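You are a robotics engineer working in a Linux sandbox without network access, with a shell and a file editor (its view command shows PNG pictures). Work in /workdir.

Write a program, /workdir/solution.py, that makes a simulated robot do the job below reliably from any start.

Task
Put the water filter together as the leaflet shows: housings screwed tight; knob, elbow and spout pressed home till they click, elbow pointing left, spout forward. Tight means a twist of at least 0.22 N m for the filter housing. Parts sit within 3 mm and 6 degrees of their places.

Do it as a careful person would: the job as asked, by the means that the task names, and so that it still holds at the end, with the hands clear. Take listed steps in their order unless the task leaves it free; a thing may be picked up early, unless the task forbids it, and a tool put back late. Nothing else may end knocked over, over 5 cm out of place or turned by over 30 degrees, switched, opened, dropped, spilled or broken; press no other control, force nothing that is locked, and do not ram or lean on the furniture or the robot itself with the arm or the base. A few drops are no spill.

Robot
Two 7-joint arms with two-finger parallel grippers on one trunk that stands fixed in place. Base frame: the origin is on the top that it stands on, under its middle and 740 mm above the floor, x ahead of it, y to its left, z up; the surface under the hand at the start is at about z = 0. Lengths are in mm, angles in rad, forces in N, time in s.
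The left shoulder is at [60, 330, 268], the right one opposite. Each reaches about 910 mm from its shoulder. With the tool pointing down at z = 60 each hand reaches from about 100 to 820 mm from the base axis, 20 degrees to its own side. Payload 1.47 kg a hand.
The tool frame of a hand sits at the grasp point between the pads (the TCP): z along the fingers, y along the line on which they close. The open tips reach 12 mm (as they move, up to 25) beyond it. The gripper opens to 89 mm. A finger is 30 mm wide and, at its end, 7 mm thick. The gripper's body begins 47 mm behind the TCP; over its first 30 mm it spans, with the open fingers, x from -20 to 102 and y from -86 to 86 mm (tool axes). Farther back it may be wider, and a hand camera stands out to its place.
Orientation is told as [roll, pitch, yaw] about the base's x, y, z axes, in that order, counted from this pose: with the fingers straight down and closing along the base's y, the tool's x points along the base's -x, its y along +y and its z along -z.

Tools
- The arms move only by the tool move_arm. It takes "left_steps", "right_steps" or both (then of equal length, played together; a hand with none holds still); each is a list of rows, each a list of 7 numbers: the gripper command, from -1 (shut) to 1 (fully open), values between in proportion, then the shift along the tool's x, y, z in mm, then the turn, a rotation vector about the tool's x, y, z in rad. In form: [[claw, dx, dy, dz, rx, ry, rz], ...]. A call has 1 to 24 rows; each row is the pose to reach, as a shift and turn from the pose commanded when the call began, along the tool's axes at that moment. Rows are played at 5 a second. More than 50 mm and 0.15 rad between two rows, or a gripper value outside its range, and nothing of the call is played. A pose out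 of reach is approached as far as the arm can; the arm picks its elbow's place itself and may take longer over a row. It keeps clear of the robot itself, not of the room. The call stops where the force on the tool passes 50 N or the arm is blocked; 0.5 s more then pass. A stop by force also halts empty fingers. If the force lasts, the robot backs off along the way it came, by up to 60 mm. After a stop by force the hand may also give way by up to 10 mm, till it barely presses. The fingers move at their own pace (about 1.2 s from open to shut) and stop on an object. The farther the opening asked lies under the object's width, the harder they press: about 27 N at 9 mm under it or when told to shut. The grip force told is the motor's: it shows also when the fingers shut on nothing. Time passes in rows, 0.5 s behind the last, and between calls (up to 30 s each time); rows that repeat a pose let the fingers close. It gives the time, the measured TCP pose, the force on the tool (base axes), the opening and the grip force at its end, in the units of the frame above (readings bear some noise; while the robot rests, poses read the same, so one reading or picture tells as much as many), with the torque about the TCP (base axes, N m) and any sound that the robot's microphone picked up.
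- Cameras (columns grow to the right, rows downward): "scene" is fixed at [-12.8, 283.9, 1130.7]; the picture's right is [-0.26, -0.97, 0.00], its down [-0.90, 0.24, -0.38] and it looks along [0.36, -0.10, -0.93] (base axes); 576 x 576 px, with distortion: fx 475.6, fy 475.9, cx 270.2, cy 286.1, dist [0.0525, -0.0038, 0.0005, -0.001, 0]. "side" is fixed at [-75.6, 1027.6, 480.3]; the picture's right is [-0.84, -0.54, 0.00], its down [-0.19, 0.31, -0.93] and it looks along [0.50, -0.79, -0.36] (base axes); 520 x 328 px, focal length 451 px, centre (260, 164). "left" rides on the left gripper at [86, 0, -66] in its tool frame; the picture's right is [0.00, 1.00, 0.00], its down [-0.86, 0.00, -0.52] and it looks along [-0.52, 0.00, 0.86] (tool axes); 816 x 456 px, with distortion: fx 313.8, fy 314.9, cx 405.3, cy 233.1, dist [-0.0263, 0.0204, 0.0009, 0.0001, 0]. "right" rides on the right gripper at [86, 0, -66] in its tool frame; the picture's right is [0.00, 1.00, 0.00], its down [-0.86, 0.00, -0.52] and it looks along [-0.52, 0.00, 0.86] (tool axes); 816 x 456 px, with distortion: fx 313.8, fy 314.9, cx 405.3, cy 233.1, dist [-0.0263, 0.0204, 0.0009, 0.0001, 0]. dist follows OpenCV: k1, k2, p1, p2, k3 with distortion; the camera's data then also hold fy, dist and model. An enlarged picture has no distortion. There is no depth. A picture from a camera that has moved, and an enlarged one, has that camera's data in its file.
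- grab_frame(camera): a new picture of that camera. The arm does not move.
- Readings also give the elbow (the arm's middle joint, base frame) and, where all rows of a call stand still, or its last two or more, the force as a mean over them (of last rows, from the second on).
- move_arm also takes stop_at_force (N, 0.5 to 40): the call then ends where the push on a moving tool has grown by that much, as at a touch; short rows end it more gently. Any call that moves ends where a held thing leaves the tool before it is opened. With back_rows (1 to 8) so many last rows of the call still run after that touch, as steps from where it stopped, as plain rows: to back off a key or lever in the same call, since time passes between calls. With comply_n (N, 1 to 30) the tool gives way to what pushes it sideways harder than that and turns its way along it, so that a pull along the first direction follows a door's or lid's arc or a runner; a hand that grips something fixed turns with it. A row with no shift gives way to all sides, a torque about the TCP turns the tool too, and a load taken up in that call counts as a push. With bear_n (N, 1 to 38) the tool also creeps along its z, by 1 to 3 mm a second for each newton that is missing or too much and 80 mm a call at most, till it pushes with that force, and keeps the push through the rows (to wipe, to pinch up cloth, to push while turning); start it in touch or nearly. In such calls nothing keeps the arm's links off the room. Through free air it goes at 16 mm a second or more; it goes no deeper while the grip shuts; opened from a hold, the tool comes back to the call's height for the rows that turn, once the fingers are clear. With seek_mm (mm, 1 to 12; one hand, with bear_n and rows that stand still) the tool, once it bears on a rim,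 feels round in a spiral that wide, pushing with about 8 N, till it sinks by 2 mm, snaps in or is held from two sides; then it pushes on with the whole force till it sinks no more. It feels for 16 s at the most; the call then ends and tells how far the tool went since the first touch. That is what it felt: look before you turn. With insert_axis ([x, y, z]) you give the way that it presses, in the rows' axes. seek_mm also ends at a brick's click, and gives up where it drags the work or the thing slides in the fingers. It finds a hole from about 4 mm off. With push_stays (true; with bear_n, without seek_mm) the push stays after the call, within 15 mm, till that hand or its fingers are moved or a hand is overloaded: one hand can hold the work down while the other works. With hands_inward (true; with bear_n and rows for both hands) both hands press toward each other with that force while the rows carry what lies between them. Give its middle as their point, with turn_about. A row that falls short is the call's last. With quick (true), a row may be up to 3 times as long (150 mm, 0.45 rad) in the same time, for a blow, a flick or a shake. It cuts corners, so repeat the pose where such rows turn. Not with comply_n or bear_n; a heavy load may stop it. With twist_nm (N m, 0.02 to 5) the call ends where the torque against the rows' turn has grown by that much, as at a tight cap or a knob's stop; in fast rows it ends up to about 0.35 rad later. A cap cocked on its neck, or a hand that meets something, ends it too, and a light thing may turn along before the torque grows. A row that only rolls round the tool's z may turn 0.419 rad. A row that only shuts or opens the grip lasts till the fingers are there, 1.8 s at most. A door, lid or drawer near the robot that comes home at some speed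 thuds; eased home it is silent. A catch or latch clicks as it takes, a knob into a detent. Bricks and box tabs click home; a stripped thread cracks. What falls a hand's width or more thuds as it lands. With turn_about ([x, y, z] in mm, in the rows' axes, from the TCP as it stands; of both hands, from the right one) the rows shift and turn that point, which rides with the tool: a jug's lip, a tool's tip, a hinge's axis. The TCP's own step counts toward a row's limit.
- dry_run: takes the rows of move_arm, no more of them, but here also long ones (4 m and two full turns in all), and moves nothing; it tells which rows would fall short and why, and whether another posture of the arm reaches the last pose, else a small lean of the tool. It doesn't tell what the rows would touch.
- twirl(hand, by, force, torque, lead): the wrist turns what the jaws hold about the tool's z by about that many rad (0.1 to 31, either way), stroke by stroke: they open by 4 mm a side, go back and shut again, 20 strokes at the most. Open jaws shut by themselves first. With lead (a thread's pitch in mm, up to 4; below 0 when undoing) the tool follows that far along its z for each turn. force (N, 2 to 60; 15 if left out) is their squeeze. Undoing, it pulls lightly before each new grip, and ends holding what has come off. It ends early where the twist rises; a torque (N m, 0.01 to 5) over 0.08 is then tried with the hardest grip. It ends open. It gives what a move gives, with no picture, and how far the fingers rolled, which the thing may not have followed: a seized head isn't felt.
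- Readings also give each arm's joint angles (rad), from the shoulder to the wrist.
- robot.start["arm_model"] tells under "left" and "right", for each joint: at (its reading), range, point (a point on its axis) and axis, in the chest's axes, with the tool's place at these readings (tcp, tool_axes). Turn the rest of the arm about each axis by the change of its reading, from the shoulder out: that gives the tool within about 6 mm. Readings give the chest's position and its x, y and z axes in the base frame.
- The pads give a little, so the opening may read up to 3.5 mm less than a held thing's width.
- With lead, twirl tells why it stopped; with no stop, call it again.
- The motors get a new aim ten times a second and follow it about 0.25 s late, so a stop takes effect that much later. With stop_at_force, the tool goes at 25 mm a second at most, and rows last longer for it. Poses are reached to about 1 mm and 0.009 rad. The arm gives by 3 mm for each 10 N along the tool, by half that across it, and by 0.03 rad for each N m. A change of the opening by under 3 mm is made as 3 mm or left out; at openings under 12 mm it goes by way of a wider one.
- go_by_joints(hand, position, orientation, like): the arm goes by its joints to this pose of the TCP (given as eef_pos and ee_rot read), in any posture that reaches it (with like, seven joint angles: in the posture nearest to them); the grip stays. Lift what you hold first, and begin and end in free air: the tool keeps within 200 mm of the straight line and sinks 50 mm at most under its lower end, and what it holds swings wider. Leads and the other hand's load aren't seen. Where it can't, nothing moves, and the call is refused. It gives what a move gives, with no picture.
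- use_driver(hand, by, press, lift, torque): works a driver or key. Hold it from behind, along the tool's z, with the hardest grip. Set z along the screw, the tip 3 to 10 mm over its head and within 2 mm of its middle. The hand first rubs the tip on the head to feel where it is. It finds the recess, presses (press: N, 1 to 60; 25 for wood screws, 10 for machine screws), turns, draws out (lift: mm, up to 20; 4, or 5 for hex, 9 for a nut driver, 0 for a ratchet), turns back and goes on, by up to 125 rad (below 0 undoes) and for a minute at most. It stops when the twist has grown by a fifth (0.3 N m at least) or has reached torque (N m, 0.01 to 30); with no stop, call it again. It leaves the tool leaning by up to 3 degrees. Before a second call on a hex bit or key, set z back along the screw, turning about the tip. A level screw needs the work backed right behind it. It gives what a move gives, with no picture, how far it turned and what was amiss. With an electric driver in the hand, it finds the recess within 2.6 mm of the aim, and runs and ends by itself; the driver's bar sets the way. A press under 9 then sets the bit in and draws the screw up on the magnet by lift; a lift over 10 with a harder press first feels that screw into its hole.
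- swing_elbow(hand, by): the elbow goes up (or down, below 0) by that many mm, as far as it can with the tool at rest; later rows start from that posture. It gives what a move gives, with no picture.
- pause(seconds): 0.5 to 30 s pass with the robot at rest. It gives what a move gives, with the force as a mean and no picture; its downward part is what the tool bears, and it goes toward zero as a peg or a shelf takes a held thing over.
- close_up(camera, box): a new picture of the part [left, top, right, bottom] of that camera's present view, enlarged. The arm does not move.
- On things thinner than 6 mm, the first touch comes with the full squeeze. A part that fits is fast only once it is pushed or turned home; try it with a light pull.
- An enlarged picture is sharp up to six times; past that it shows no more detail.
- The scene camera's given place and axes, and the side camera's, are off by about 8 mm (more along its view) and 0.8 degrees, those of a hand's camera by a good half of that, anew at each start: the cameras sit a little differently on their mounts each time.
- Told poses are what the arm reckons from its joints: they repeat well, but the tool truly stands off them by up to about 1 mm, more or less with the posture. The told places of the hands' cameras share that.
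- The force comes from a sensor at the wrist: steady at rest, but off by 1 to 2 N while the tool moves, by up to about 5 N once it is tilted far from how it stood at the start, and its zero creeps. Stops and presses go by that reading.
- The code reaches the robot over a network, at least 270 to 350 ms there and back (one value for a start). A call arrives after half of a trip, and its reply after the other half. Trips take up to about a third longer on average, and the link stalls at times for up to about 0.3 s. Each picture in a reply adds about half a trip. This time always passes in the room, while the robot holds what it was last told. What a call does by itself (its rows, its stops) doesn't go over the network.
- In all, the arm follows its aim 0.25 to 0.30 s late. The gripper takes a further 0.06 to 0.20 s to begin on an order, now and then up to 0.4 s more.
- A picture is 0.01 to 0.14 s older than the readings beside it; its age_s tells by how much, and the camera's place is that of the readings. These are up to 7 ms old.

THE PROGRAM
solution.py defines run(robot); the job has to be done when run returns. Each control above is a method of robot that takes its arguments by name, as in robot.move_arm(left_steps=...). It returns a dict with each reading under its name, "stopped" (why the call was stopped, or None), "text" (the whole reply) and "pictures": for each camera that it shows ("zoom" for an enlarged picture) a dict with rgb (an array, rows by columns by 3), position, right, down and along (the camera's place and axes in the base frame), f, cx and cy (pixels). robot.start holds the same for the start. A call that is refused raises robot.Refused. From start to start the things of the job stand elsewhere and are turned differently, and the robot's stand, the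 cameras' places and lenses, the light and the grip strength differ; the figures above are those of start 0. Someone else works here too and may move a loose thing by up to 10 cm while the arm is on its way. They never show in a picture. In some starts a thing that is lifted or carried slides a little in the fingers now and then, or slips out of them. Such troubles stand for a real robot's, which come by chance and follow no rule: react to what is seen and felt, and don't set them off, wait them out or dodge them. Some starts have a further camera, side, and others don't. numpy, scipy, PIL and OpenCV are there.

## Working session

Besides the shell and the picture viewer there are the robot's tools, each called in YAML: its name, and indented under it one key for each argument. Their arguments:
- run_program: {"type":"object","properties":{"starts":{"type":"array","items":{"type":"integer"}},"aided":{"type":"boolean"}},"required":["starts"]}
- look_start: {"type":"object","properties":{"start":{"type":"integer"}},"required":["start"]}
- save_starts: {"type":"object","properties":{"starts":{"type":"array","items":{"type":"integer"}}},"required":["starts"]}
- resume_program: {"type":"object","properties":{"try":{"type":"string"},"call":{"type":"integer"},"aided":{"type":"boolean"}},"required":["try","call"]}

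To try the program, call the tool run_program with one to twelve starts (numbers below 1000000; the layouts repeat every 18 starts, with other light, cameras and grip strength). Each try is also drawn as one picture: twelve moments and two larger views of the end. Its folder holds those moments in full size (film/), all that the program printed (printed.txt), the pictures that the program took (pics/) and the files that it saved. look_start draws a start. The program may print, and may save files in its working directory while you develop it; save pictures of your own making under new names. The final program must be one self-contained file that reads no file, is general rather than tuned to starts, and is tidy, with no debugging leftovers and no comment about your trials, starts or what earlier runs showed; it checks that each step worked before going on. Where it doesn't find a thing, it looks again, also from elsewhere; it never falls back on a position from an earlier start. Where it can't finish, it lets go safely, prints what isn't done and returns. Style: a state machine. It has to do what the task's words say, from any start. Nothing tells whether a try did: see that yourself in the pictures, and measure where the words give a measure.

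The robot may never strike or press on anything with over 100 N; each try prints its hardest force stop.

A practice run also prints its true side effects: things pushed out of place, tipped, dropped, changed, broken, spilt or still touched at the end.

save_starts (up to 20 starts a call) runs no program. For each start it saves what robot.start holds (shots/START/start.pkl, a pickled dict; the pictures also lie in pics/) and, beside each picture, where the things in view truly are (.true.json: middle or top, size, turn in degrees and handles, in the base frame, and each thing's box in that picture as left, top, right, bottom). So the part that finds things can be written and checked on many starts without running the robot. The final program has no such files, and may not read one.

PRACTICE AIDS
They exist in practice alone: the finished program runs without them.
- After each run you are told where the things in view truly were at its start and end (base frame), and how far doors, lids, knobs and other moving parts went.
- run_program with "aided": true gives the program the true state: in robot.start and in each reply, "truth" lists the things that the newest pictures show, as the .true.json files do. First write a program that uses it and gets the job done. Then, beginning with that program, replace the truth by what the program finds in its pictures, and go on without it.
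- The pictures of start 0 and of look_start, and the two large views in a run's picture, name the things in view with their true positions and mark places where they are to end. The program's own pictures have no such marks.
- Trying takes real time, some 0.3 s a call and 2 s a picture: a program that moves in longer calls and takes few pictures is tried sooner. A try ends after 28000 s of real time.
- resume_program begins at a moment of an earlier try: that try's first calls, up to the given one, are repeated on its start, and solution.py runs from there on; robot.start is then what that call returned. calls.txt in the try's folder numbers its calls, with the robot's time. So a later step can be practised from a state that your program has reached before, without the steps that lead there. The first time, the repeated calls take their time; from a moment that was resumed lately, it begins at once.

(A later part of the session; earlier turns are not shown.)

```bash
        merit, index = best_place(arm, part.kind, grip, places, obstacles, lambda _: sights, 110)
        return merit, places[index or 0]

    def rate_put(self, arm, grip, host, goal, others):
        """The merit of bringing a part to a goal among the other solids, and the place that goes with it."""
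        places = [raised(host.pose @ place, goal.stop) for place in goal.places]
        obstacles = self.obstacles(arm, others + off_axis(host.solids, places[0]))
        marks = apply(host.pose, host.kind.marks)
        stroke = STROKE if goal.fasten is State.SCREW and grip.is_straight else 0.0
        merit, index = best_place(arm, goal.kind, grip, places, obstacles,
                                  lambda place: marks if len(marks) else place[None, :3, 3],
                                  goal.entry + 55 - goal.stop, stroke)
        return merit, goal.places[index or 0]

    def arms_for(self, base, goal, others):
        """The arms that have room to do a step on the filter."""
        choice = [grip for grip in GRIPS[goal.kind] if grip.is_straight or goal.fasten is not State.SCREW and grip.cost < 10]
        return (arm for arm in self.arms
                if any(self.rate_put(arm, grip, base, goal, others)[0] > -np.inf for grip in choice))

    def has_room(self, pose):
        """Whether every step could be done with the base at this pose."""
        base, others = Thing(BASE, pose), self.room.fixed_solids()
        for goal in self.steps:
            if not any(self.arms_for(base, goal, others)):
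                return False
            base.kind = with_part(base.kind, goal)
        return True

    def destinations(self, part, arm):
        """Lists of hosts and goals for a part: its seat, then places from which it can be taken better."""
        kind, base = part.kind, self.room.base
        yield [(base, self.step)]
        fitters = [*self.arms_for(base, self.step, self.room.fixed_solids())] or [arm]
        spots = self.room.free_spots(part, {arm, arm if arm in fitters else fitters[0]})
        if kind in HOLDERS:
            places = [turn(Z, yaw) for yaw in all_round(12)]
            yield [(holder, Goal(kind, places, 14, State.SLIDE)) for holder in self.room.free_holders(part)]
        for rest in kind.rests:
            if rest[2, 2] > -0.5:
                places = [frame(spot) @ turn(Z, yaw) @ place for spot in spots for yaw in all_round(12)
                          for place in spins(kind, rest, 1 if rest[2, 2] > 0.5 else 2)]
                yield [(Thing(FLOOR, frame()), Goal(kind, places, 0, State.SET_DOWN))] if places else []

    def best_destination(self, arm, grip, part, choice):
        rated = [(*self.rate_put(arm, grip, host, goal, self.room.solids(without=[part, host])), host, goal)
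                 for host, goal in choice]
        return max(rated, key=lambda entry: entry[0], default=[-np.inf])

    def take_up(self, options):
        """Settle on the best of the options: (merit, arm, grip, part, the part's pose). Tell whether there is any."""
        merit, *chosen = max(options, key=lambda option: option[0], default=[-np.inf])
        if merit > -np.inf:
            arm, self.grip, self.part, self.part.pose = chosen
            self.change_to(arm)
        return merit > -np.inf

    # ---- Moving ----

    def change_to(self, arm):
        if arm is not self.arm:
            self.park(self.arm)
            self.arm = arm

    def travel(self, arm, goal):
        arm.travel(goal, self.obstacles(arm, self.room.solids()), self.riding_points(arm))
        self.check_hold()

    def park(self, arm):
        goal = frame(arm.linkage.shoulder * (1, 1, 0) + 400 * Z) @ turn(Z, 1.45 * arm.side) @ frame(380 * X)
        if distance(arm.pose, goal) > 10:
            self.travel(arm, goal @ turn(Z, np.pi) @ DOWN)

    def go(self, goal, **manner):
        if stopped := self.arm.go(goal, **manner):
            raise Setback(stopped)
        self.check_hold()

    def lower(self, goal, force, step):
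        """Go toward the goal till the tool meets something; tell whether it did."""
        touched = self.arm.go(goal, step, stop_at_force=force)
        self.check_hold()
        return bool(touched)

    def check_hold(self):
        if self.has_lost_part():
            raise Setback(f"the {self.part.kind.name} is not in the fingers")

    def carry(self, destinations):
        """Bring the part high over the first destination that has room for it."""
        for choice in destinations:
            merit, *chosen = self.best_destination(self.arm, self.grip, self.part, choice)
            if merit > -np.inf:
                self.place, self.host, self.goal = chosen
                return self.travel(self.arm, self.over_place(self.goal.entry + 55))
        raise Setback(f"there is no room for the {self.part.kind.name}")

    def insert(self, height):
        """Lower the part to this height above its place, feeling for the hole if it catches on the rim."""
        def is_in():
            return self.height_left() < height + 2.5

        self.misfits += 1
        for margin, step in ((12, 4), (0, 1.5)):
            way = self.height_left() - height - margin
            if way > 1 and self.lower(raised(self.arm.aim, -way), 5, step):
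                break
        if not is_in():
            self.measure_hold()
        if not is_in():
            self.arm.play(np.zeros((2, 6)), bear_n=9, seek_mm=4, insert_axis=(-self.arm.pose[2, :3]).tolist())
            self.lower(raised(self.arm.aim, min(height - self.height_left(), 0)), 6, 1.5)
        if not is_in():
            raise Setback(f"the {self.part.kind.name} does not go in")

    def tighten(self, zero):
        """Turn on in small steps; tell whether the twist has reached the measure."""
        self.arm.call("pause", self.arm.aim, seconds=0.5)
        for _ in range(14):
            if abs(self.arm.read("torque")[2] - zero) > self.TIGHT:
                return True
            self.arm.play([(0, 0, 0, 0, 0, 0.025)] * 3)
        return False

    def let_go(self):
        """Open the fingers and draw them back off the part."""
        self.held = None
        if self.arm.opening < self.grip.width + SPARE - 2:
            self.arm.set_opening(self.grip.width + SPARE)
        self.go(backed(self.arm.aim, self.grip.way_out(self.part.kind)), step=12)

    # ---- Looking ----

    def look(self, arm, around=None):
        view = arm.look(around)
        return view.behind(moved(arm.pose @ self.held, self.part.kind.solids)) if self.holds(arm) else view

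    def look_round(self, point, height, around=None):
        """Views of a point from up to three sides, by the arm that has the most room there."""
        def poses_for(arm):
            obstacles, chosen = self.obstacles(arm, self.room.solids()), {}
            for rise, slant, yaw in itertools.product((0, 60, 120), (0.55, 0.2), all_round(12)):
                eye = point + (height + rise) * (Z - np.tan(slant) * turn(Z, yaw)[:3, 0])
                pose = looking_from(eye, yaw, slant)
                if all(np.cos(yaw - other) < 0.1 for other in chosen) and not obstacles.hides(eye, point[None] + 15 * Z)[0]:
                    angles, leeway = arm.linkage.solve(pose)
                    if leeway[0] > 0.1 and arm.gaps(angles, obstacles, self.riding_points(arm))[0] > 25:
                        chosen[yaw] = pose
            return [*chosen.values()][:3]

        choice = [self.arm] if self.held is not None else sorted(self.arms, key=lambda arm: -arm.side * point[1])
        arm, poses = max(((arm, poses_for(arm)) for arm in choice), key=lambda entry: min(len(entry[1]), 2))
        self.change_to(arm)
        views = []
        for pose in poses:
            self.travel(arm, pose)
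            views.append(self.look(arm, around))
        return views

    def look_from(self, arm, x, y, z, yaw, slant):
        self.travel(arm, looking_from((x, y * arm.side, z), yaw * arm.side, slant))

    def find_again(self, thing, views, spread, least=0.33):
        """Refine a thing's pose from close views."""
        views = [view.behind(self.room.covers(without=[thing])) for view in views]
        found = fit(thing.kind.shape, thing.pose, spread, views)
        if found.merit < least:
            self.room.mistrust(thing)
            raise Setback(f"the {thing.kind.name} is not where it was")
        thing.pose = found.pose

    def find_host(self, views):
        host = self.host
        for spread in ((10, 10, 2, 0.01, 0.01, 0.05), (3, 3, 2, 0.01, 0.01, 0.02)):
            host.pose = frame(Z * host.pose[2, 3] * (host.kind is HOLDER)) @ levelled(host.pose)
            self.find_again(host, [view.behind(host.solids) for view in views], spread, least=0.25)

    def measure_hold(self):
        """See how the part sits in the fingers."""
        kind, pinch = self.part.kind, frame(self.grip.point)
        view = self.arm.look(apply(self.arm.pose @ self.held, kind.skin))
        start = self.arm.pose @ self.held @ pinch
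        axes = levelled(self.arm.pose @ turn(Z, np.pi / 2))[:3, :3]
        found = fit(moved_shape(inverse(pinch), kind.shape), start, (1.5, 4, 8, 0.15, 0.03, 0.08 * (not kind.is_round)),
                    [view], axes)
        if found.merit > 0.3:
            self.held = inverse(self.arm.pose) @ found.pose @ inverse(pinch)

    # ---- The states ----

    def on_calibrate(self):
        """Take both arms out of the way, and see how their cameras sit on the hands."""
        for arm in sorted(self.arms, key=lambda arm: -arm.pose[2, 3]):
            self.park(arm)
        for arm in self.arms:
            arm.set_opening(FULL_OPENING)
            views = []
            for station in STATIONS[-2:]:
                self.look_from(arm, *station)
                views += [arm.look(apply(arm.pose, box_corners((-16, 44 * side, -25), (16, 59 * side, 13))))
                          for side in (1, -1)]
            found = fit_mount(views, arm.opening)
            if found.merit > 0.5:
                arm.mount = found.pose
            self.park(arm)
        return State.SURVEY

    def on_survey(self):
        """Look over the whole table for the filter and the parts that it still lacks."""
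        parts = [goal.kind for goal in self.steps[self.held is not None:]]
        views = self.look_round(self.trouble, 290) if self.trouble is not None else []
        for stations in (STATIONS, FURTHER_STATIONS):
            for arm in sorted(self.arms, key=lambda arm: arm is not self.arm):
                if not self.holds(arm) and arm.opening < FULL_OPENING - 3:
                    self.look_from(arm, *stations[0])
                    arm.set_opening(FULL_OPENING)
                for station in stations:
                    self.look_from(arm, *station)
                    views.append(self.look(arm))
                self.park(arm)
            self.room.survey(views, parts, self.step)
            if self.room.base and all(len(self.room.all(kind)) == parts.count(kind) for kind in parts):
                break
        if not self.room.base:
            raise Setback("the base is not to be seen")
        return State.CARRY if self.held is not None else State.MAKE_ROOM

    def on_make_room(self):
        """Decide whether the base has to be slid a little, away from what would be in the hand's way."""
        base = self.room.base
        if base.kind is BASE and self.shift is None and not self.has_room(base.pose):
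            others = Solids(self.room.covers(without=[base]))
            for shift in SHIFTS:
                if others.gap(base.skin + shift) > 5 and self.has_room(frame(shift) @ base.pose):
                    if self.take_up((self.rate_pick(arm, grip, base)[0], arm, grip, base, base.pose)
                                    for arm in self.arms for grip in GRIPS[BASE]):
                        self.shift = shift
                        return State.APPROACH
        return State.INSPECT

    def on_inspect(self):
        """Have a close look at the step's parts where it matters how they lie and that is not sure."""
        for part in self.room.all(self.step.kind):
            if not part.is_sure:
                views = self.look_round(part.middle, 170, box_corners(part.skin.min(0) - 30, part.skin.max(0) + 30))
                if views and not self.room.find_closely(part, views, self.step):
                    self.trouble = part.middle
                    raise Setback(f"the {part.kind.name} is not where it was")
        return State.CHOOSE

    def on_choose(self):
        """Choose the part, the arm and the grip: straight to the seat if it can be, else to a better place first."""
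        kind, base = self.step.kind, self.room.base
        parts = self.room.all(kind)
        for self.part in parts:
            if self.step.fasten in (State.DROP, State.SLIDE) and self.is_placed(self.part.pose):
                self.room.things.remove(self.part)
                return self.next_step()
            if self.has_entered(self.part.pose):
                options = []
                for arm, grip in itertools.product(self.arms, GRIPS[kind]):
                    if grip.is_straight or kind is not HOUSING:
                        merit, place = self.best_destination(arm, grip, self.part, [(base, self.step)])[:2]
                        turned = inverse(self.step.places[0]) @ place
                        pose = self.seat @ turned if kind.is_round else self.part.pose.copy()
                        pose[:3, 3] = self.part.pose[:3, 3]
                        options.append((merit, arm, grip, self.part, pose))
                if self.take_up(options):
                    return State.APPROACH
        picks = [(*self.rate_pick(arm, grip, part), arm, grip, part)
                 for part in parts for arm in self.arms for grip in GRIPS[kind]]
        picks = sorted((pick for pick in picks if pick[0] > -np.inf), key=lambda pick: -pick[0])
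        destinations = {(part, arm): self.destinations(part, arm) for *_, arm, _, part in picks}
        for stage in range(4):
            choices, options = {key: next(lists, []) for key, lists in destinations.items()}, []
            for merit, pose, arm, grip, part in picks:
                if merit + AMPLE + 9 - grip.cost > max((option[0] for option in options), default=-np.inf):
                    options.append((merit + self.best_destination(arm, grip, part, choices[part, arm])[0],
                                    arm, grip, part, pose))
            if self.take_up(options):
                return State.APPROACH
        self.trouble = parts[0].middle if parts else self.trouble
        raise Setback(f"there is no room to take the {kind.name}" if parts else f"no {kind.name} is to be seen")

    def on_approach(self):
        """Come down to the part in two stages, finding it anew at each."""
        part, arm = self.part, self.arm
        way_out, turns = self.grip.way_out(part.kind), not part.kind.is_round or abs(part.pose[2, 2]) < 0.9
        self.trouble = part.middle
        self.travel(arm, raised(backed(part.pose @ self.grip.tool, way_out), 35) if way_out > 70
                    else raised(backed(part.pose @ self.grip.tool, way_out), 105 - way_out))
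        arm.set_opening(self.grip.width + SPARE)
        views = [arm.look(box_corners(part.skin.min(0) - 15, part.skin.max(0) + 15))]
        self.find_again(part, views, (10, 10, 3, 0.03, 0.03, 0.15 * turns))
        self.go(backed(part.pose @ self.grip.tool, way_out))
        views.append(arm.look(part.skin))
        self.find_again(part, views, (4, 4, 3, 0.03, 0.03, 0.1 * turns))
        return State.GRIP

    def on_grip(self):
        arm, part = self.arm, self.part
        goal = part.pose @ self.grip.tool
        self.go(backed(goal, self.grip.way_out(part.kind) - 6))
        if self.lower(goal, 6, 4):
            if distance(arm.pose, goal) > 4:
                raise Setback(f"the fingers met something on the way to the {part.kind.name}")
            self.go(raised(arm.aim, 0.5))
        arm.set_opening(0)
        self.held, self.misfits = inverse(self.grip.tool), 0
        self.check_hold()
        if part is self.room.base:
            return State.DRAG
        self.room.things.remove(part)
        if self.has_entered(part.pose):
            self.host, self.goal = self.room.base, self.step
            self.place = max(self.step.places, key=lambda place: (self.host.pose @ place)[:3, 0] @ part.pose[:3, 0])
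            if not part.kind.is_round:
                self.go(self.over_place(self.height_left()), step=2)
            return self.step.fasten
        self.go(raised(arm.aim, 20), step=8)
        self.go(raised(arm.aim, 35))
        return State.CARRY

    def on_drag(self):
        self.go(frame(self.shift) @ self.arm.aim, step=3)
        self.let_go()
        self.go(raised(self.arm.aim, 50))
        self.host = self.room.base
        self.host.pose = frame(self.shift) @ self.host.pose
        self.find_host([self.arm.look()])
        return State.INSPECT

    def on_carry(self):
        """Bring the part over its seat; one that has twice failed to go in is put down, to be taken anew."""
        self.carry(itertools.islice(self.destinations(self.part, self.arm), int(self.misfits >= 2), None))
        return State.ALIGN

    def on_align(self):
        """Find the host and the part in the fingers, from high up and again just over the place."""
        views = []
        for height in (12, 4):
            if self.host.kind.shape:
                views.append(self.look(self.arm, self.host.skin + 10 if self.host.kind is HOLDER else None))
                self.find_host(views)
            self.measure_hold()
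            self.go(self.over_place(self.goal.entry + height))
        return self.goal.fasten

    def on_press(self):
        """Press the knob, elbow or spout home till it clicks."""
        self.insert(3)
        for force in (16, 24, 32):
            self.lower(raised(self.arm.aim, -14), force, 1.2)
            if self.arm.is_latched:
                return State.RELEASE
        raise Setback(f"the {self.part.kind.name} did not click")

    def on_drop(self):
        """Let the seal fall round the boss, then push it down with a finger on either side."""
        self.misfits += 1
        self.lower(self.over_place(self.goal.stop), 4, 2)
        if self.height_left() > self.goal.stop + 8:
            raise Setback("the seal does not come down to the boss")
        astride = frame((self.host.pose @ self.place)[:3, :3] @ -self.grip.point * (1, 1, 0)) @ self.over_place(6.5)
        self.held = None
        self.arm.set_opening(15)
        self.go(raised(self.arm.aim, 26))
        self.go(raised(astride, 32))
        self.arm.set_opening(52)
        self.lower(astride, 14, 2.5)
        if self.arm.aim[2, 3] > astride[2, 3] + 4:
            raise Setback("the seal does not go down round the boss")
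        return State.RELEASE

    def on_slide(self):
        """Lower a cartridge down its spigot, or a part into a holder, till it stands."""
        self.insert(2)
        if not self.lower(raised(self.arm.aim, -10), 4, 1.2):
            raise Setback(f"the {self.part.kind.name} met nothing to stand on")
        return State.RELEASE

    def on_screw(self):
        """Set the housing on its thread, turn it down stroke by stroke, then tighten it in small steps."""
        arm = self.arm
        self.insert(9)
        self.lower(raised(arm.aim, -8), 4, 1.2)
        if not self.grip.is_straight:
            self.part.pose = arm.pose @ self.held
            self.room.things.append(self.part)
            self.let_go()
            return State.CHOOSE
        start = frame((arm.pose @ self.held)[:3, 3], levelled(self.host.pose @ self.place)[:3, :3]) @ self.grip.tool
        self.held, turned = inverse(self.grip.tool), 0.0
        while turned < 22:
            arm.set_opening(self.grip.width + 10)
            arm.go(raised(start, -self.LEAD * min(turned, 13)))
            zero = arm.read("torque")[2]
            arm.set_opening(0)
            self.check_hold()
            before = arm.pose
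            stopped = arm.play([(0, 0, self.LEAD * angle, 0, 0, angle) for angle in np.linspace(0, STROKE, 9)[1:]],
                               bear_n=4, twist_nm=0.1)
            stroke = rotvec(inverse(before) @ arm.pose)[2]
            turned += stroke
            if stopped and stroke < STROKE - 0.3:
                if self.tighten(zero):
                    return State.RELEASE
                turned += 0.35
        raise Setback("the housing does not get tight")

    def on_set_down(self):
        if not self.lower(self.over_place(-8), 4, 1.5):
            raise Setback(f"the {self.part.kind.name} met nothing to stand on")
        return State.RELEASE

    def on_release(self):
        self.let_go()
        self.go(raised(self.arm.aim, 35))
        self.part.pose = self.host.pose @ self.place
        if self.goal is self.step:
            return State.VERIFY
        self.room.things.append(self.part)
        self.setbacks += 1
        return State.CHOOSE if self.setbacks <= self.MOST_SETBACKS else State.GIVE_UP

    def on_verify(self):
        """See that the part sits in its place."""
        part = self.part
        view = self.arm.look(box_corners(part.skin.min(0) - 10, part.skin.max(0) + 10))
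        self.find_again(part, [view], (2, 2, 5, 0.08, 0.08, 0.15 * (not part.kind.is_round)))
        if not self.is_placed(part.pose) or self.step.fasten is State.PRESS and not self.arm.is_latched:
            raise Setback(f"the {part.kind.name} is not in its place")
        return self.next_step()

    def next_step(self):
        base = self.room.base
        base.kind = self.room.assembly = with_part(base.kind, self.steps.pop(0))
        self.setbacks, self.trouble = 0, None
        for arm in self.arms:
            arm.is_latched = False
        return State.INSPECT if self.steps else State.PARK

    def on_recover(self):
        """Get the hand clear, with the part if it is well held and free, and look at everything anew."""
        arm = self.arm
        if self.setbacks > self.MOST_SETBACKS:
            return State.GIVE_UP
        if self.held is not None:
            pose = arm.pose @ self.held
            self.trouble = pose[:3, 3] * (1, 1, 0) + 20 * Z
            if self.has_lost_part() or self.part is self.room.base or self.has_entered(pose):
                self.let_go()
        elif self.part and self.grip and distance(arm.pose, self.part.pose @ self.grip.tool) < 40:
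            self.let_go()
        if arm.pose[2, 3] < 240:
            arm.go(raised(arm.aim, 40))
        return State.SURVEY

    def on_give_up(self):
        """Put down what is held."""
        print("Not done:", ", ".join(goal.kind.name for goal in self.steps))
        if self.held is not None:
            if not self.has_lost_part() and not self.has_entered(self.arm.pose @ self.held):
                with contextlib.suppress(Setback, self.robot.Refused):
                    self.carry(choice for choice in self.destinations(self.part, self.arm)
                               if choice and choice[0][0].kind is FLOOR)
                self.arm.go(raised(self.arm.aim, -self.arm.aim[2, 3]), step=4, stop_at_force=4)
            self.let_go()
        return State.PARK

    def on_park(self):
        for arm in self.arms:
            self.park(arm)
        return State.DONE


def run(robot):
    Job(robot).run()
EOF
python3 - <<'EOF'
s=open('pa_job.py').read()
s=s.replace("        self.has_clicked = False    # in this step\n","")
open('pa_job.py','w').write(s)
s=open('p1_geom.py').read()
s=s.replace("import copy\n","import contextlib\nimport copy\n")
open('p1_geom.py','w').write(s)
s=open('p8_arm.py').read()
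s=s.replace("        self.sounds = []\n","        self.is_latched = False     # whether a push fit was heard to take, and not to come off since\n")
s=s.replace('''        self.sounds += re.findall(r"\\w+", " ".join(re.findall(r"heard: (.*)", reply["text"])))
''','''        for sound in re.findall(r"snap|click|pop", " ".join(re.findall(r"heard: (.*)", reply["text"]))):
            self.is_latched = sound != "pop"
''')
open('p8_arm.py','w').write(s)
s=open('p4_solids.py').read()
s=s.replace('''def skin(''','''def off_axis(solids, pose):
    """The solids that don't stand right under or over a pose."""
    return [solid for solid in solids if np.linalg.norm((solid.pose - pose)[:2, 3]) > 3]


def skin(''')
open('p4_solids.py','w').write(s)
s=open('p6_things.py').read()
s=s.replace('''    yaws: np.ndarray = field(default_factory=lambda: all_round(36))     # the turns under which it is looked for
''','''    yaws: np.ndarray = field(default_factory=lambda: all_round(36))     # the turns under which it is looked for
    marks: np.ndarray = field(default_factory=lambda: np.zeros((0, 3)))     # what is to be in view when it takes a part
''')
s=s.replace('''    pose: np.ndarray

    @property
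    def solids''','''    pose: np.ndarray
    is_sure: bool = True        # whether it is known which way up it lies

    @property
    def solids''')
s=s.replace("    yaws=all_round(120))","    yaws=all_round(120), marks=np.array([(x, y, 33) for x in np.linspace(-160, 160, 9) for y in (-60, -25, 60)]))")
s=s.replace('HOLDER = Kind("holder", [], [post(12, -16, 0)])','HOLDER = Kind("holder", drum("any", 12, -16, 0, faces=(1,)) + [("any", circle(0 * Z, 5.5))], [post(12, -16, 0)])')
s=s.replace('WALL = Kind("wall", [], [block((0, -2000, -100), (500, 2000, 1500))])','WALL = Kind("wall", [], [block((-5, -2000, -100), (500, 2000, 1500))])\nFLOOR = Kind("floor", [], [])')
s=s.replace("post(22.5, 32, 46, *port), post(6","replace(post(22.5, 32, 46, *port), is_floor=True), post(6")
open('p6_things.py','w').write(s)
s=open('pa_job.py').read()
s=s.replace('''    return Kind("filter", assembly.shape + shape, assembly.solids + moved(seat, done.kind.solids), yaws=BASE.yaws)''','''    return replace(assembly, shape=assembly.shape + shape, solids=assembly.solids + moved(seat, done.kind.solids))''')
open('pa_job.py','w').write(s)

s=open('p7_room.py').read()
a=s.index("class Room:")
s=s[:a]+'''class Room:
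    def __init__(self, fixtures):
        self.fixtures = [TABLE_TOP, *MAST, *fixtures]
        self.table = None
        self.assembly = BASE
        self.things = []
        self.phantoms = []      # things that a close look did not bear out

    def all(self, kind):
        return [thing for thing in self.things if thing.kind is kind]

    @property
    def base(self):
        return next(iter(self.all(self.assembly)), None)

    def solids(self, without=()):
        if self.table is None:
            return self.fixtures + UNSEEN_ROOM
        return self.fixtures + [solid for thing in self.things if thing not in without for solid in thing.solids]

    def fixed_solids(self):
        return self.solids(without=[thing for thing in self.things if thing.kind not in (WALL, LEAFLET, TRAY)])

    def covers(self, without=()):
        return [solid for solid in self.solids(without) if solid.pose[2, 3] + solid.half[2] > 8]

    def floor_height(self, point):
        """The height of the table, tray, plate or boss under a point."""
        return max(solid.pose[2, 3] + solid.half[2] for solid in self.solids() if solid.is_floor
                   and np.all(np.abs(apply(inverse(solid.pose), point)[:2]) < solid.half[:2]))

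    def is_vacant(self, kind, pose, step=None):
        """Whether a thing could be at this pose; the step's part may be on the fitting that takes it."""
        solids = self.solids()
        if step and kind is step.kind and self.base:
            solids = self.solids(without=[self.base]) + off_axis(self.base.solids, self.base.pose @ step.places[0])
        return Solids(solids).gap(Thing(kind, raised(pose, 3)).middle[None]) > 0

    def free_spots(self, part, arms, count=8):
        """Spots on a level floor, with room all round and within easy reach, the nearest to the part first."""
        others = Solids([replace(solid, is_floor=False) for solid in self.covers(without=[part])])
        low, high = self.table
        spots = [np.array([x, y, 0]) for x in np.arange(200, high[0] - 150, 30)
                 for y in np.arange(low[1] + 90, high[1] - 90, 30)
                 if all(280 < np.linalg.norm((x, y) - arm.linkage.shoulder[:2]) < 620 for arm in arms)]
        spots = [spot + self.floor_height(spot) * Z for spot in spots
                 if others.gap(spot + np.outer((8, 50, 100), Z), enough=80) > 62]
        spots.sort(key=lambda spot: np.linalg.norm(spot - part.middle))
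        chosen = []
        for spot in spots:
            if all(np.linalg.norm(spot - other) > 70 for other in chosen):
                chosen.append(spot)
        return chosen[:count]

    def free_holders(self, part):
        return [holder for holder in self.all(HOLDER)
                if all(distance(thing.pose, holder.pose) > 8 for thing in self.things if thing.kind in HOLDERS)]

    def mistrust(self, thing):
        self.phantoms.append(Thing(thing.kind, thing.pose))

    def credit(self, kind, found):
        """A fit's merit, less what close looks at the same place have said against it."""
        middle = Thing(kind, found.pose).middle
        return found.merit - 0.06 * sum(np.linalg.norm(other.middle - middle) < 15
                                        for other in self.phantoms if other.kind is kind)

    def seeds(self, kind, plan, level, count, step):
        """The likeliest poses for a kind of thing that lies on a floor of about this height."""
        for rest in kind.rests:
            yaws = [0] if kind.is_round and abs(rest[2, 2]) > 0.9 else kind.yaws
            poses = plan.matches(kind.shape, raised(rest, level), yaws)
            poses = (raised(pose, self.floor_height(pose[:3, 3]) - level) for pose in poses)
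            poses = itertools.islice((pose for pose in poses if self.is_vacant(kind, pose, step)), 8 * count)
            yield from sorted(poses, key=lambda pose: -likeness(kind.shape, pose, plan.views, 3.0))[:count]

    def hints(self, kind, step):
        """Poses where a kind of part belongs: in its holder, or on its way into its seat."""
        poses = [tray.pose @ turn(Z, yaw) @ HOLDERS[kind]
                 for tray in self.all(TRAY) for yaw in (0, np.pi) if kind in HOLDERS]
        if kind is step.kind and self.base:
            poses += [raised(self.base.pose @ step.places[0], height) for height in (1, 7, 14)]
        return poses

    def add(self, kind, found):
        """Take a fit for true; a part found in its holder tells where the holders are."""
        is_sure = kind is not KNOB and found.pose[2, 2] > 0.998 and found.merit > 0.45
        self.things.append(Thing(kind, found.pose, is_sure))
        for tray, yaw in itertools.product(self.all(TRAY), (0, np.pi)):
            rack = tray.pose @ turn(Z, yaw)
            if kind in HOLDERS and distance(rack @ HOLDERS[kind], found.pose) < 10 and not self.all(HOLDER):
                self.things += [Thing(HOLDER, rack @ place) for place in HOLDERS.values()]

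    def find(self, kind, wanted, views, former, step):
        """Add so many things of a kind, as far as the views show them."""
        views = [view.behind(self.covers()) for view in views]
        low, high = self.table
        plan = Plan(views, (high[0] - 330, low[1]) if kind is LEAFLET else low - 10, high + 10)
        is_part = kind not in (LEAFLET, self.assembly, TRAY)
        spread = (8, 8, 6, 0.04, 0.04, 0.15) if is_part else (6, 6, 1, 0.003, 0.003, 0.04)
        fits = []
        for seeds, least in (([thing.pose for thing in former if thing.kind is kind] + self.hints(kind, step), 0.48),
                             (self.seeds(kind, plan, 3, wanted + 3, step), 0.44),
                             (self.seeds(kind, plan, 32, 8, step), 0.36)):
            fits += [fit(kind.shape, seed, spread, views, grain=0.9) for seed in seeds]
            for found in sorted(fits, key=lambda found: -self.credit(kind, found)):
                if self.credit(kind, found) > least and self.is_vacant(kind, found.pose, step):
                    self.add(kind, found)
                    if len(self.all(kind)) == wanted:
                        return

    def find_closely(self, part, views, step):
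        """Find out from close views how a part lies; tell whether it is there at all."""
        kind = part.kind
        self.things.remove(part)
        views = [view.behind(self.covers()) for view in views]
        plan = Plan(views, part.middle[:2] - 45, part.middle[:2] + 45)
        seeds = [part.pose, *self.seeds(kind, plan, self.floor_height(part.middle), 2, step)]
        fits = [fit(kind.shape, seed, (6, 6, 6, 0.1, 0.1, 0.15), views, grain=0.4) for seed in seeds]
        found = max(fits, key=lambda found: found.merit)
        if found.merit < 0.35:
            self.mistrust(part)
            return False
        self.things.append(Thing(kind, found.pose))
        return True

    def survey(self, views, parts, step):
        """Find the table, what stands on it, and these kinds of part, each as often as it is listed."""
        if self.table is None:
            plan = Plan([view.behind(self.fixtures[1:]) for view in views], (-150, -950), (900, 950))
            self.table = plan.extent("green")
        former, self.things = self.things, [Thing(WALL, frame(self.table[1][0] * X)), *self.all(HOLDER)]
        for kind, wanted in ((LEAFLET, 1), (self.assembly, 1), (TRAY, 2)):
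            self.find(kind, wanted, views, former, step)
        for kind in (SEAL, HOUSING, CARTRIDGES["sediment"], CARTRIDGES["mineral"], KNOB, CARTRIDGES["carbon"], SPOUT, ELBOW):
            if kind in parts:
                self.find(kind, parts.count(kind), views, former, step)
'''
open('p7_room.py','w').write(s)

s=open('dbg.py').read()
s=s.replace("def _s(self,views,parts):","def _s(self,views,parts,step):").replace("_survey(self,views,parts)","_survey(self,views,parts,step)")
s=s.replace("isinstance(o,(Kind,Step)):","isinstance(o,Kind) or any(o is g for g in STEPS):")
s=s.replace("'rest',self.rest is not None","'rise',self.grip.way_out(self.part.kind).round()").replace("if st is State.CHOOSE and self.part:","if r is State.APPROACH:")
s=s.replace(",a.sounds)",",a.is_latched)")
s=s.replace("q['name'].endswith(t.kind.name) or (t.kind.name=='filter' and q['name'].endswith('base'))","q['name'].endswith(t.kind.name)")
s=s.replace("if k.get('grain',.3)<.8 and","if k.get('grain',.3)<.35 and")
s=s.replace("            if r is State.APPROACH:","            if st is State.CARRY: print('     to',self.host.kind.name,_ps(self.host.pose@self.place))\n            if r is State.APPROACH:")
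s=s.replace("def _near(t):","""_fc=Room.find_closely
def _f(self,part,views,step):
    DBG['n']+=1; n=DBG['n']; pickle.dump(dict(views=[_vd(v) for v in views],start=part.pose,kind=part.kind.name),open('ck/f%03d.pk'%n,'wb'))
    r=_fc(self,part,views,step); t=self.things[-1] if r else part
    print('     closely',n,part.kind.name,r,_ps(part.pose),'->',_ps(t.pose),_near(t))
    cv2.imwrite('f%03d.jpg'%n,np.hstack([_overlay(v.behind(self.covers(without=[t])),[(t.kind.shape,t.pose)])[:456] for v in views]))
    return r
Room.find_closely=_f
def _near(t):""")
open('dbg.py','w').write(s)
EOF
cat > tp.py <<'EOF'
# planner on the surveyed layouts
def layout(s):
    f=Fake(); f.start=pickle.load(open(f'/workdir/shots/{s}/start.pkl','rb')); J=Job(f); R=J.room
    if s in RUNS:
        fn=f'/tmp/room{s}.pkl'; kinds={k.name:k for k in [WALL,LEAFLET,BASE,TRAY,HOLDER]+[st.kind for st in STEPS]}
        if not os.path.exists(fn):
            R.survey(survey(s),[st.kind for st in STEPS],STEPS[0]); pickle.dump((R.table,[(t.kind.name,t.pose) for t in R.things]),open(fn,'wb'))
        R.table,th=pickle.load(open(fn,'rb')); R.things=[Thing(kinds[n],p) for n,p in th]
    for a in J.arms:
        g=frame(a.linkage.shoulder*(1,1,0)+400*Z)@turn(Z,1.45*a.side)@frame(380*X)@turn(Z,np.pi)@DOWN
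        a.readings[a.name+'_joint angles']=a.linkage.solve(g)[0][0]
    J.park=lambda a:None
    return J
if __name__=='__main__':
  for s in map(int,sys.argv[1:]):
    J=layout(s); t0=time.time(); print('==',s,end=' ')
    k=J.room.all(KNOB)[0]; q=[t for t in truth(s) if 'knob' in t['name']][0]; k.pose=frame(np.subtract(q['centre'],(0,0,9)))
    if J.on_make_room() is State.APPROACH: print('SHIFT',J.shift,J.arm.name,end=' '); J.room.base.pose=frame(J.shift)@J.room.base.pose
    print('%.0fs'%(time.time()-t0),end=' ')
    while J.steps:
        try: J.on_choose()
        except Setback as e: print('\n   !!',e); J.next_step(); continue
        m,_=J.rate_pick(J.arm,J.grip,J.part); d='%s %s c%.0f %.0f/'%(J.part.kind.name[:4],J.arm.name[0],J.grip.cost,m+J.grip.cost)
        for ch in J.destinations(J.part,J.arm):
            r=J.best_destination(J.arm,J.grip,J.part,ch)
            if r[0]>-np.inf: break
        print(d+'%.0f'%(r[0]+J.grip.cost),end='; ')
        if r[3] is not J.step:
            J.part.pose=r[2].pose@r[1]; print('REST',J.part.pose[:3,3].round(),J.part.pose[2,2].round(),end='; '); J.setbacks+=1
            if J.setbacks<3: continue
        elif J.part.kind is HOUSING and not J.grip.is_straight: J.part.pose=raised(J.seat,7); continue
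        J.room.things.remove(J.part); J.next_step()
    print('%.0fs'%(time.time()-t0))
EOF
(./k.sh tp.py 0 1 2 3 5 6 7 8 > /tmp/o1 2>&1 &  ./k.sh tp.py 9 10 11 13 15 16 17 > /tmp/o2 2>&1; wait); cat /tmp/o1 /tmp/o2
```

```text
== 0 1s knob l c2 27/33; seal l c6 34/33; seal l c6 34/32; seal l c6 32/33; sedi l c0 33/34; carb l c3 31/31; mine l c0 31/34; hous r c0 34/32; hous r c0 33/24; hous l c6 13/31; hous l c0 26/28; elbo r c2 23/29; spou r c2 33/21; 23s
== 1 1s knob r c0 12/34; seal r c6 31/32; seal r c6 31/32; seal r c6 30/32; sedi r c0 34/25; carb r c0 32/32; mine r c0 33/33; hous r c3 34/32; hous r c0 24/25; hous r c0 33/27; hous r c3 22/32; hous r c0 26/28; elbo r c10 20/24; REST [252.  32.  14.] 0.0; elbo r c10 24/34; REST [ 250. -671.   21.] 1.0; elbo r c10 20/24; REST [252.  32.  14.] 0.0; spou r c0 33/30; 28s
== 2 1s knob r c2 30/33; seal r c6 31/33; seal r c6 31/33; seal r c6 31/30; sedi r c0 34/34; carb r c0 34/33; mine r c0 34/32; hous r c0 34/33; hous r c0 34/27; hous r c14 13/24; hous r c0 26/25; elbo r c0 24/21; spou r c0 33/29; 25s
== 3 1s knob r c3 32/33; seal l c6 34/31; seal l c6 34/32; seal l c9 32/31; sedi l c0 34/31; carb r c0 28/33; mine l c0 31/34; hous r c0 34/31; hous r c0 32/27; hous r c10 29/11; hous l c0 26/26; elbo r c2 25/25; spou r c0 33/34; REST [ 364. -411.   19.] 1.0; spou r c0 33/34; REST [ 458. -379.   21.] 1.0; spou r c0 33/34; REST [ 364. -411.   19.] 1.0; 27s
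== 5 1s knob r c3 31/33; seal r c6 31/33; seal r c6 31/33; seal r c6 31/32; sedi r c0 34/34; carb r c0 34/33; mine r c0 34/34; hous r c0 34/31; hous r c0 32/27; hous r c8 34/29; hous r c0 26/28; elbo r c2 25/28; spou r c0 33/30; 24s
== 6 SHIFT [-32.   0.   0.] right 10s knob r c3 33/33; seal r c6 31/33; seal r c6 31/33; seal r c6 31/32; sedi r c0 34/34; carb r c0 33/33; mine r c0 34/33; hous r c0 34/28; hous r c0 34/27; hous r c8 34/28; hous r c0 26/26; elbo r c0 24/4; spou r c0 33/30; 33s
== 7 1s knob l c3 22/32; seal l c6 34/33; seal l c6 34/32; seal l c6 32/31; sedi l c0 34/33; carb l c3 33/32; mine l c0 33/33; hous r c0 34/31; hous r c0 33/26; hous l c6 21/12; hous l c0 26/24; elbo r c2 24/28; spou l c5 20/28; 22s
== 8 1s knob r c5 14/33; seal l c6 34/29; seal l c6 34/30; seal l c9 26/31; sedi l c0 34/28; carb l c3 31/29; mine l c0 32/30; hous r c0 34/33; hous r c0 33/27; hous r c3 32/32; hous r c0 26/27; elbo r c0 23/15; spou r c0 33/30; 25s
== 9 1s knob l c0 19/33; seal l c6 34/33; seal l c6 34/32; seal l c6 32/32; sedi l c0 34/34; carb l c3 29/31; mine l c0 31/32; hous r c0 34/33; hous r c0 32/27; hous r c3 32/32; hous r c0 26/26; elbo r c0 20/8; spou r c0 33/30; 24s
== 10 1s knob r c0 31/33; seal r c6 31/31; seal r c6 31/32; seal r c6 30/33; sedi r c3 34/32; carb r c0 33/31; mine r c0 34/34; hous r c3 34/31; hous r c0 17/13; hous r c3 34/31; hous r c0 25/26; hous r c8 26/31; hous r c0 26/28; elbo r c10 19/25; REST [305. -11.  14.] 0.0; elbo r c10 25/34; REST [ 247. -623.   17.] 1.0; elbo r c10 19/25; REST [277.  -3.  14.] 0.0; spou r c0 33/30; 29s
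== 11 1s knob r c2 15/33; seal r c6 31/32; seal r c6 31/33; seal r c6 29/31; sedi r c0 34/34; carb r c3 32/32; mine r c0 34/33; hous r c0 33/31; hous r c3 33/33; hous r c0 26/27; hous r c3 9/26; hous r c0 26/17; elbo r c0 24/19; spou r c5 32/20; 25s
== 13 1s knob r c2 31/33; seal r c6 31/33; seal r c6 31/33; seal r c6 30/33; sedi r c0 34/34; carb r c0 33/33; mine r c0 34/33; hous r c0 34/26; hous r c0 34/27; hous r c8 34/31; hous r c0 26/26; elbo r c0 24/1; spou r c0 33/30; 23s
== 15 1s knob r c3 34/33; seal r c6 32/33; seal r c6 31/33; seal r c6 31/33; sedi r c0 34/34; carb r c0 34/33; mine r c0 33/33; hous r c0 34/33; hous r c0 34/27; hous r c10 16/31; hous r c0 26/26; elbo r c0 24/9; spou r c0 33/30; 22s
== 16 1s knob l c3 7/33; seal l c6 34/31; seal l c6 34/31; seal l c9 32/31; sedi l c0 34/32; carb l c3 33/31; mine l c0 32/31; hous r c0 34/33; hous r c0 33/27; hous l c14 10/27; hous r c0 26/26; elbo r c0 22/13; spou r c0 33/30; 23s
== 17 1s knob r c7 14/32; seal l c6 34/32; seal l c6 34/31; seal l c6 28/32; sedi l c0 34/34; carb l c3 32/32; mine l c0 31/32; hous r c0 34/33; hous r c0 33/27; hous r c8 30/32; hous r c0 26/26; elbo r c0 22/9; spou r c0 33/30; 23s
```

```bash
cd /workdir; ls; ls dev; wc -l dev/p*.py; cat dev/b.sh dev/ck.sh dev/lg.sh dev/k.sh
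```

```text
dev
pics
runs
shots
solution.py
start0
tr.py
b.sh
ck.sh
dbg.py
e1.py
e10.py
e2.py
e3.py
e4.py
e5.py
e6.py
e7.py
e8.py
e9.py
e_common.py
fing.py
k.sh
kin.py
lg.sh
lib0.py
m9l.npy
m9lt.npy
m9r.npy
m9rt.npy
mont.py
mounts.pkl
off.py
p1_geom.py
p2_outline.py
p3_view.py
p4_solids.py
p5_hand.py
p6_things.py
p7_room.py
p8_arm.py
p9_plan.py
pa_job.py
sh.py
t1.py
t10.py
t11.py
t12.py
t2.py
t3.py
t4.py
t5.py
t6.py
t7.py
t8.py
t9.py
tp.py
util.py
x1.py
   73 dev/p1_geom.py
  103 dev/p2_outline.py
  264 dev/p3_view.py
   95 dev/p4_solids.py
   57 dev/p5_hand.py
  123 dev/p6_things.py
  149 dev/p7_room.py
  215 dev/p8_arm.py
   99 dev/p9_plan.py
  618 dev/pa_job.py
 1796 total
#!/bin/bash
# build solution.py ; "b.sh final" leaves the debug wrapper out
cd /workdir/dev
if [ "$1" = final ]; then cat $(LC_ALL=C ls p[0-9a-z]_*.py) > ../solution.py; else cat $(LC_ALL=C ls p[0-9a-z]_*.py) dbg.py $@ > ../solution.py; fi
python3 -m py_compile ../solution.py && wc -l ../solution.py; rm -rf ../__pycache__
#!/bin/bash
# ck.sh run call_STATE [experiment.py] : build solution.py that resumes from a checkpoint
cd /workdir/dev; f=$(ls ../runs/$1/ck/$2*.pkl | head -1); echo $f
echo "CK=(${2%%_*},'$(base64 -w0 $f)')" > /tmp/ck_data.py; ./b.sh /tmp/ck_data.py $3
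#!/bin/bash
# condensed log: lg.sh run [from-regex]
sed -n "/${2:-.}/,\$p" /workdir/runs/$1/log.txt | grep -v "true \[" | sed -E 's/ +/ /g; s/stopped in row ([0-9]+) \([a-z]+ hand\): the force on the tool changed.*muc/TOUCH\1/; s/move_arm //; s/\[ /[/g; s/stop_at_force/saf/' | cut -c1-170
#!/bin/bash
# run an offline test with all final pieces
export OMP_NUM_THREADS=1 OPENBLAS_NUM_THREADS=1; ulimit -v 2500000
cd /workdir/dev; t=$1; shift; cat $(LC_ALL=C ls p[0-9a-z]_*.py) util.py $t > /tmp/k_$$.py; timeout 500 python3 -u /tmp/k_$$.py "$@"; rm /tmp/k_$$.py
```

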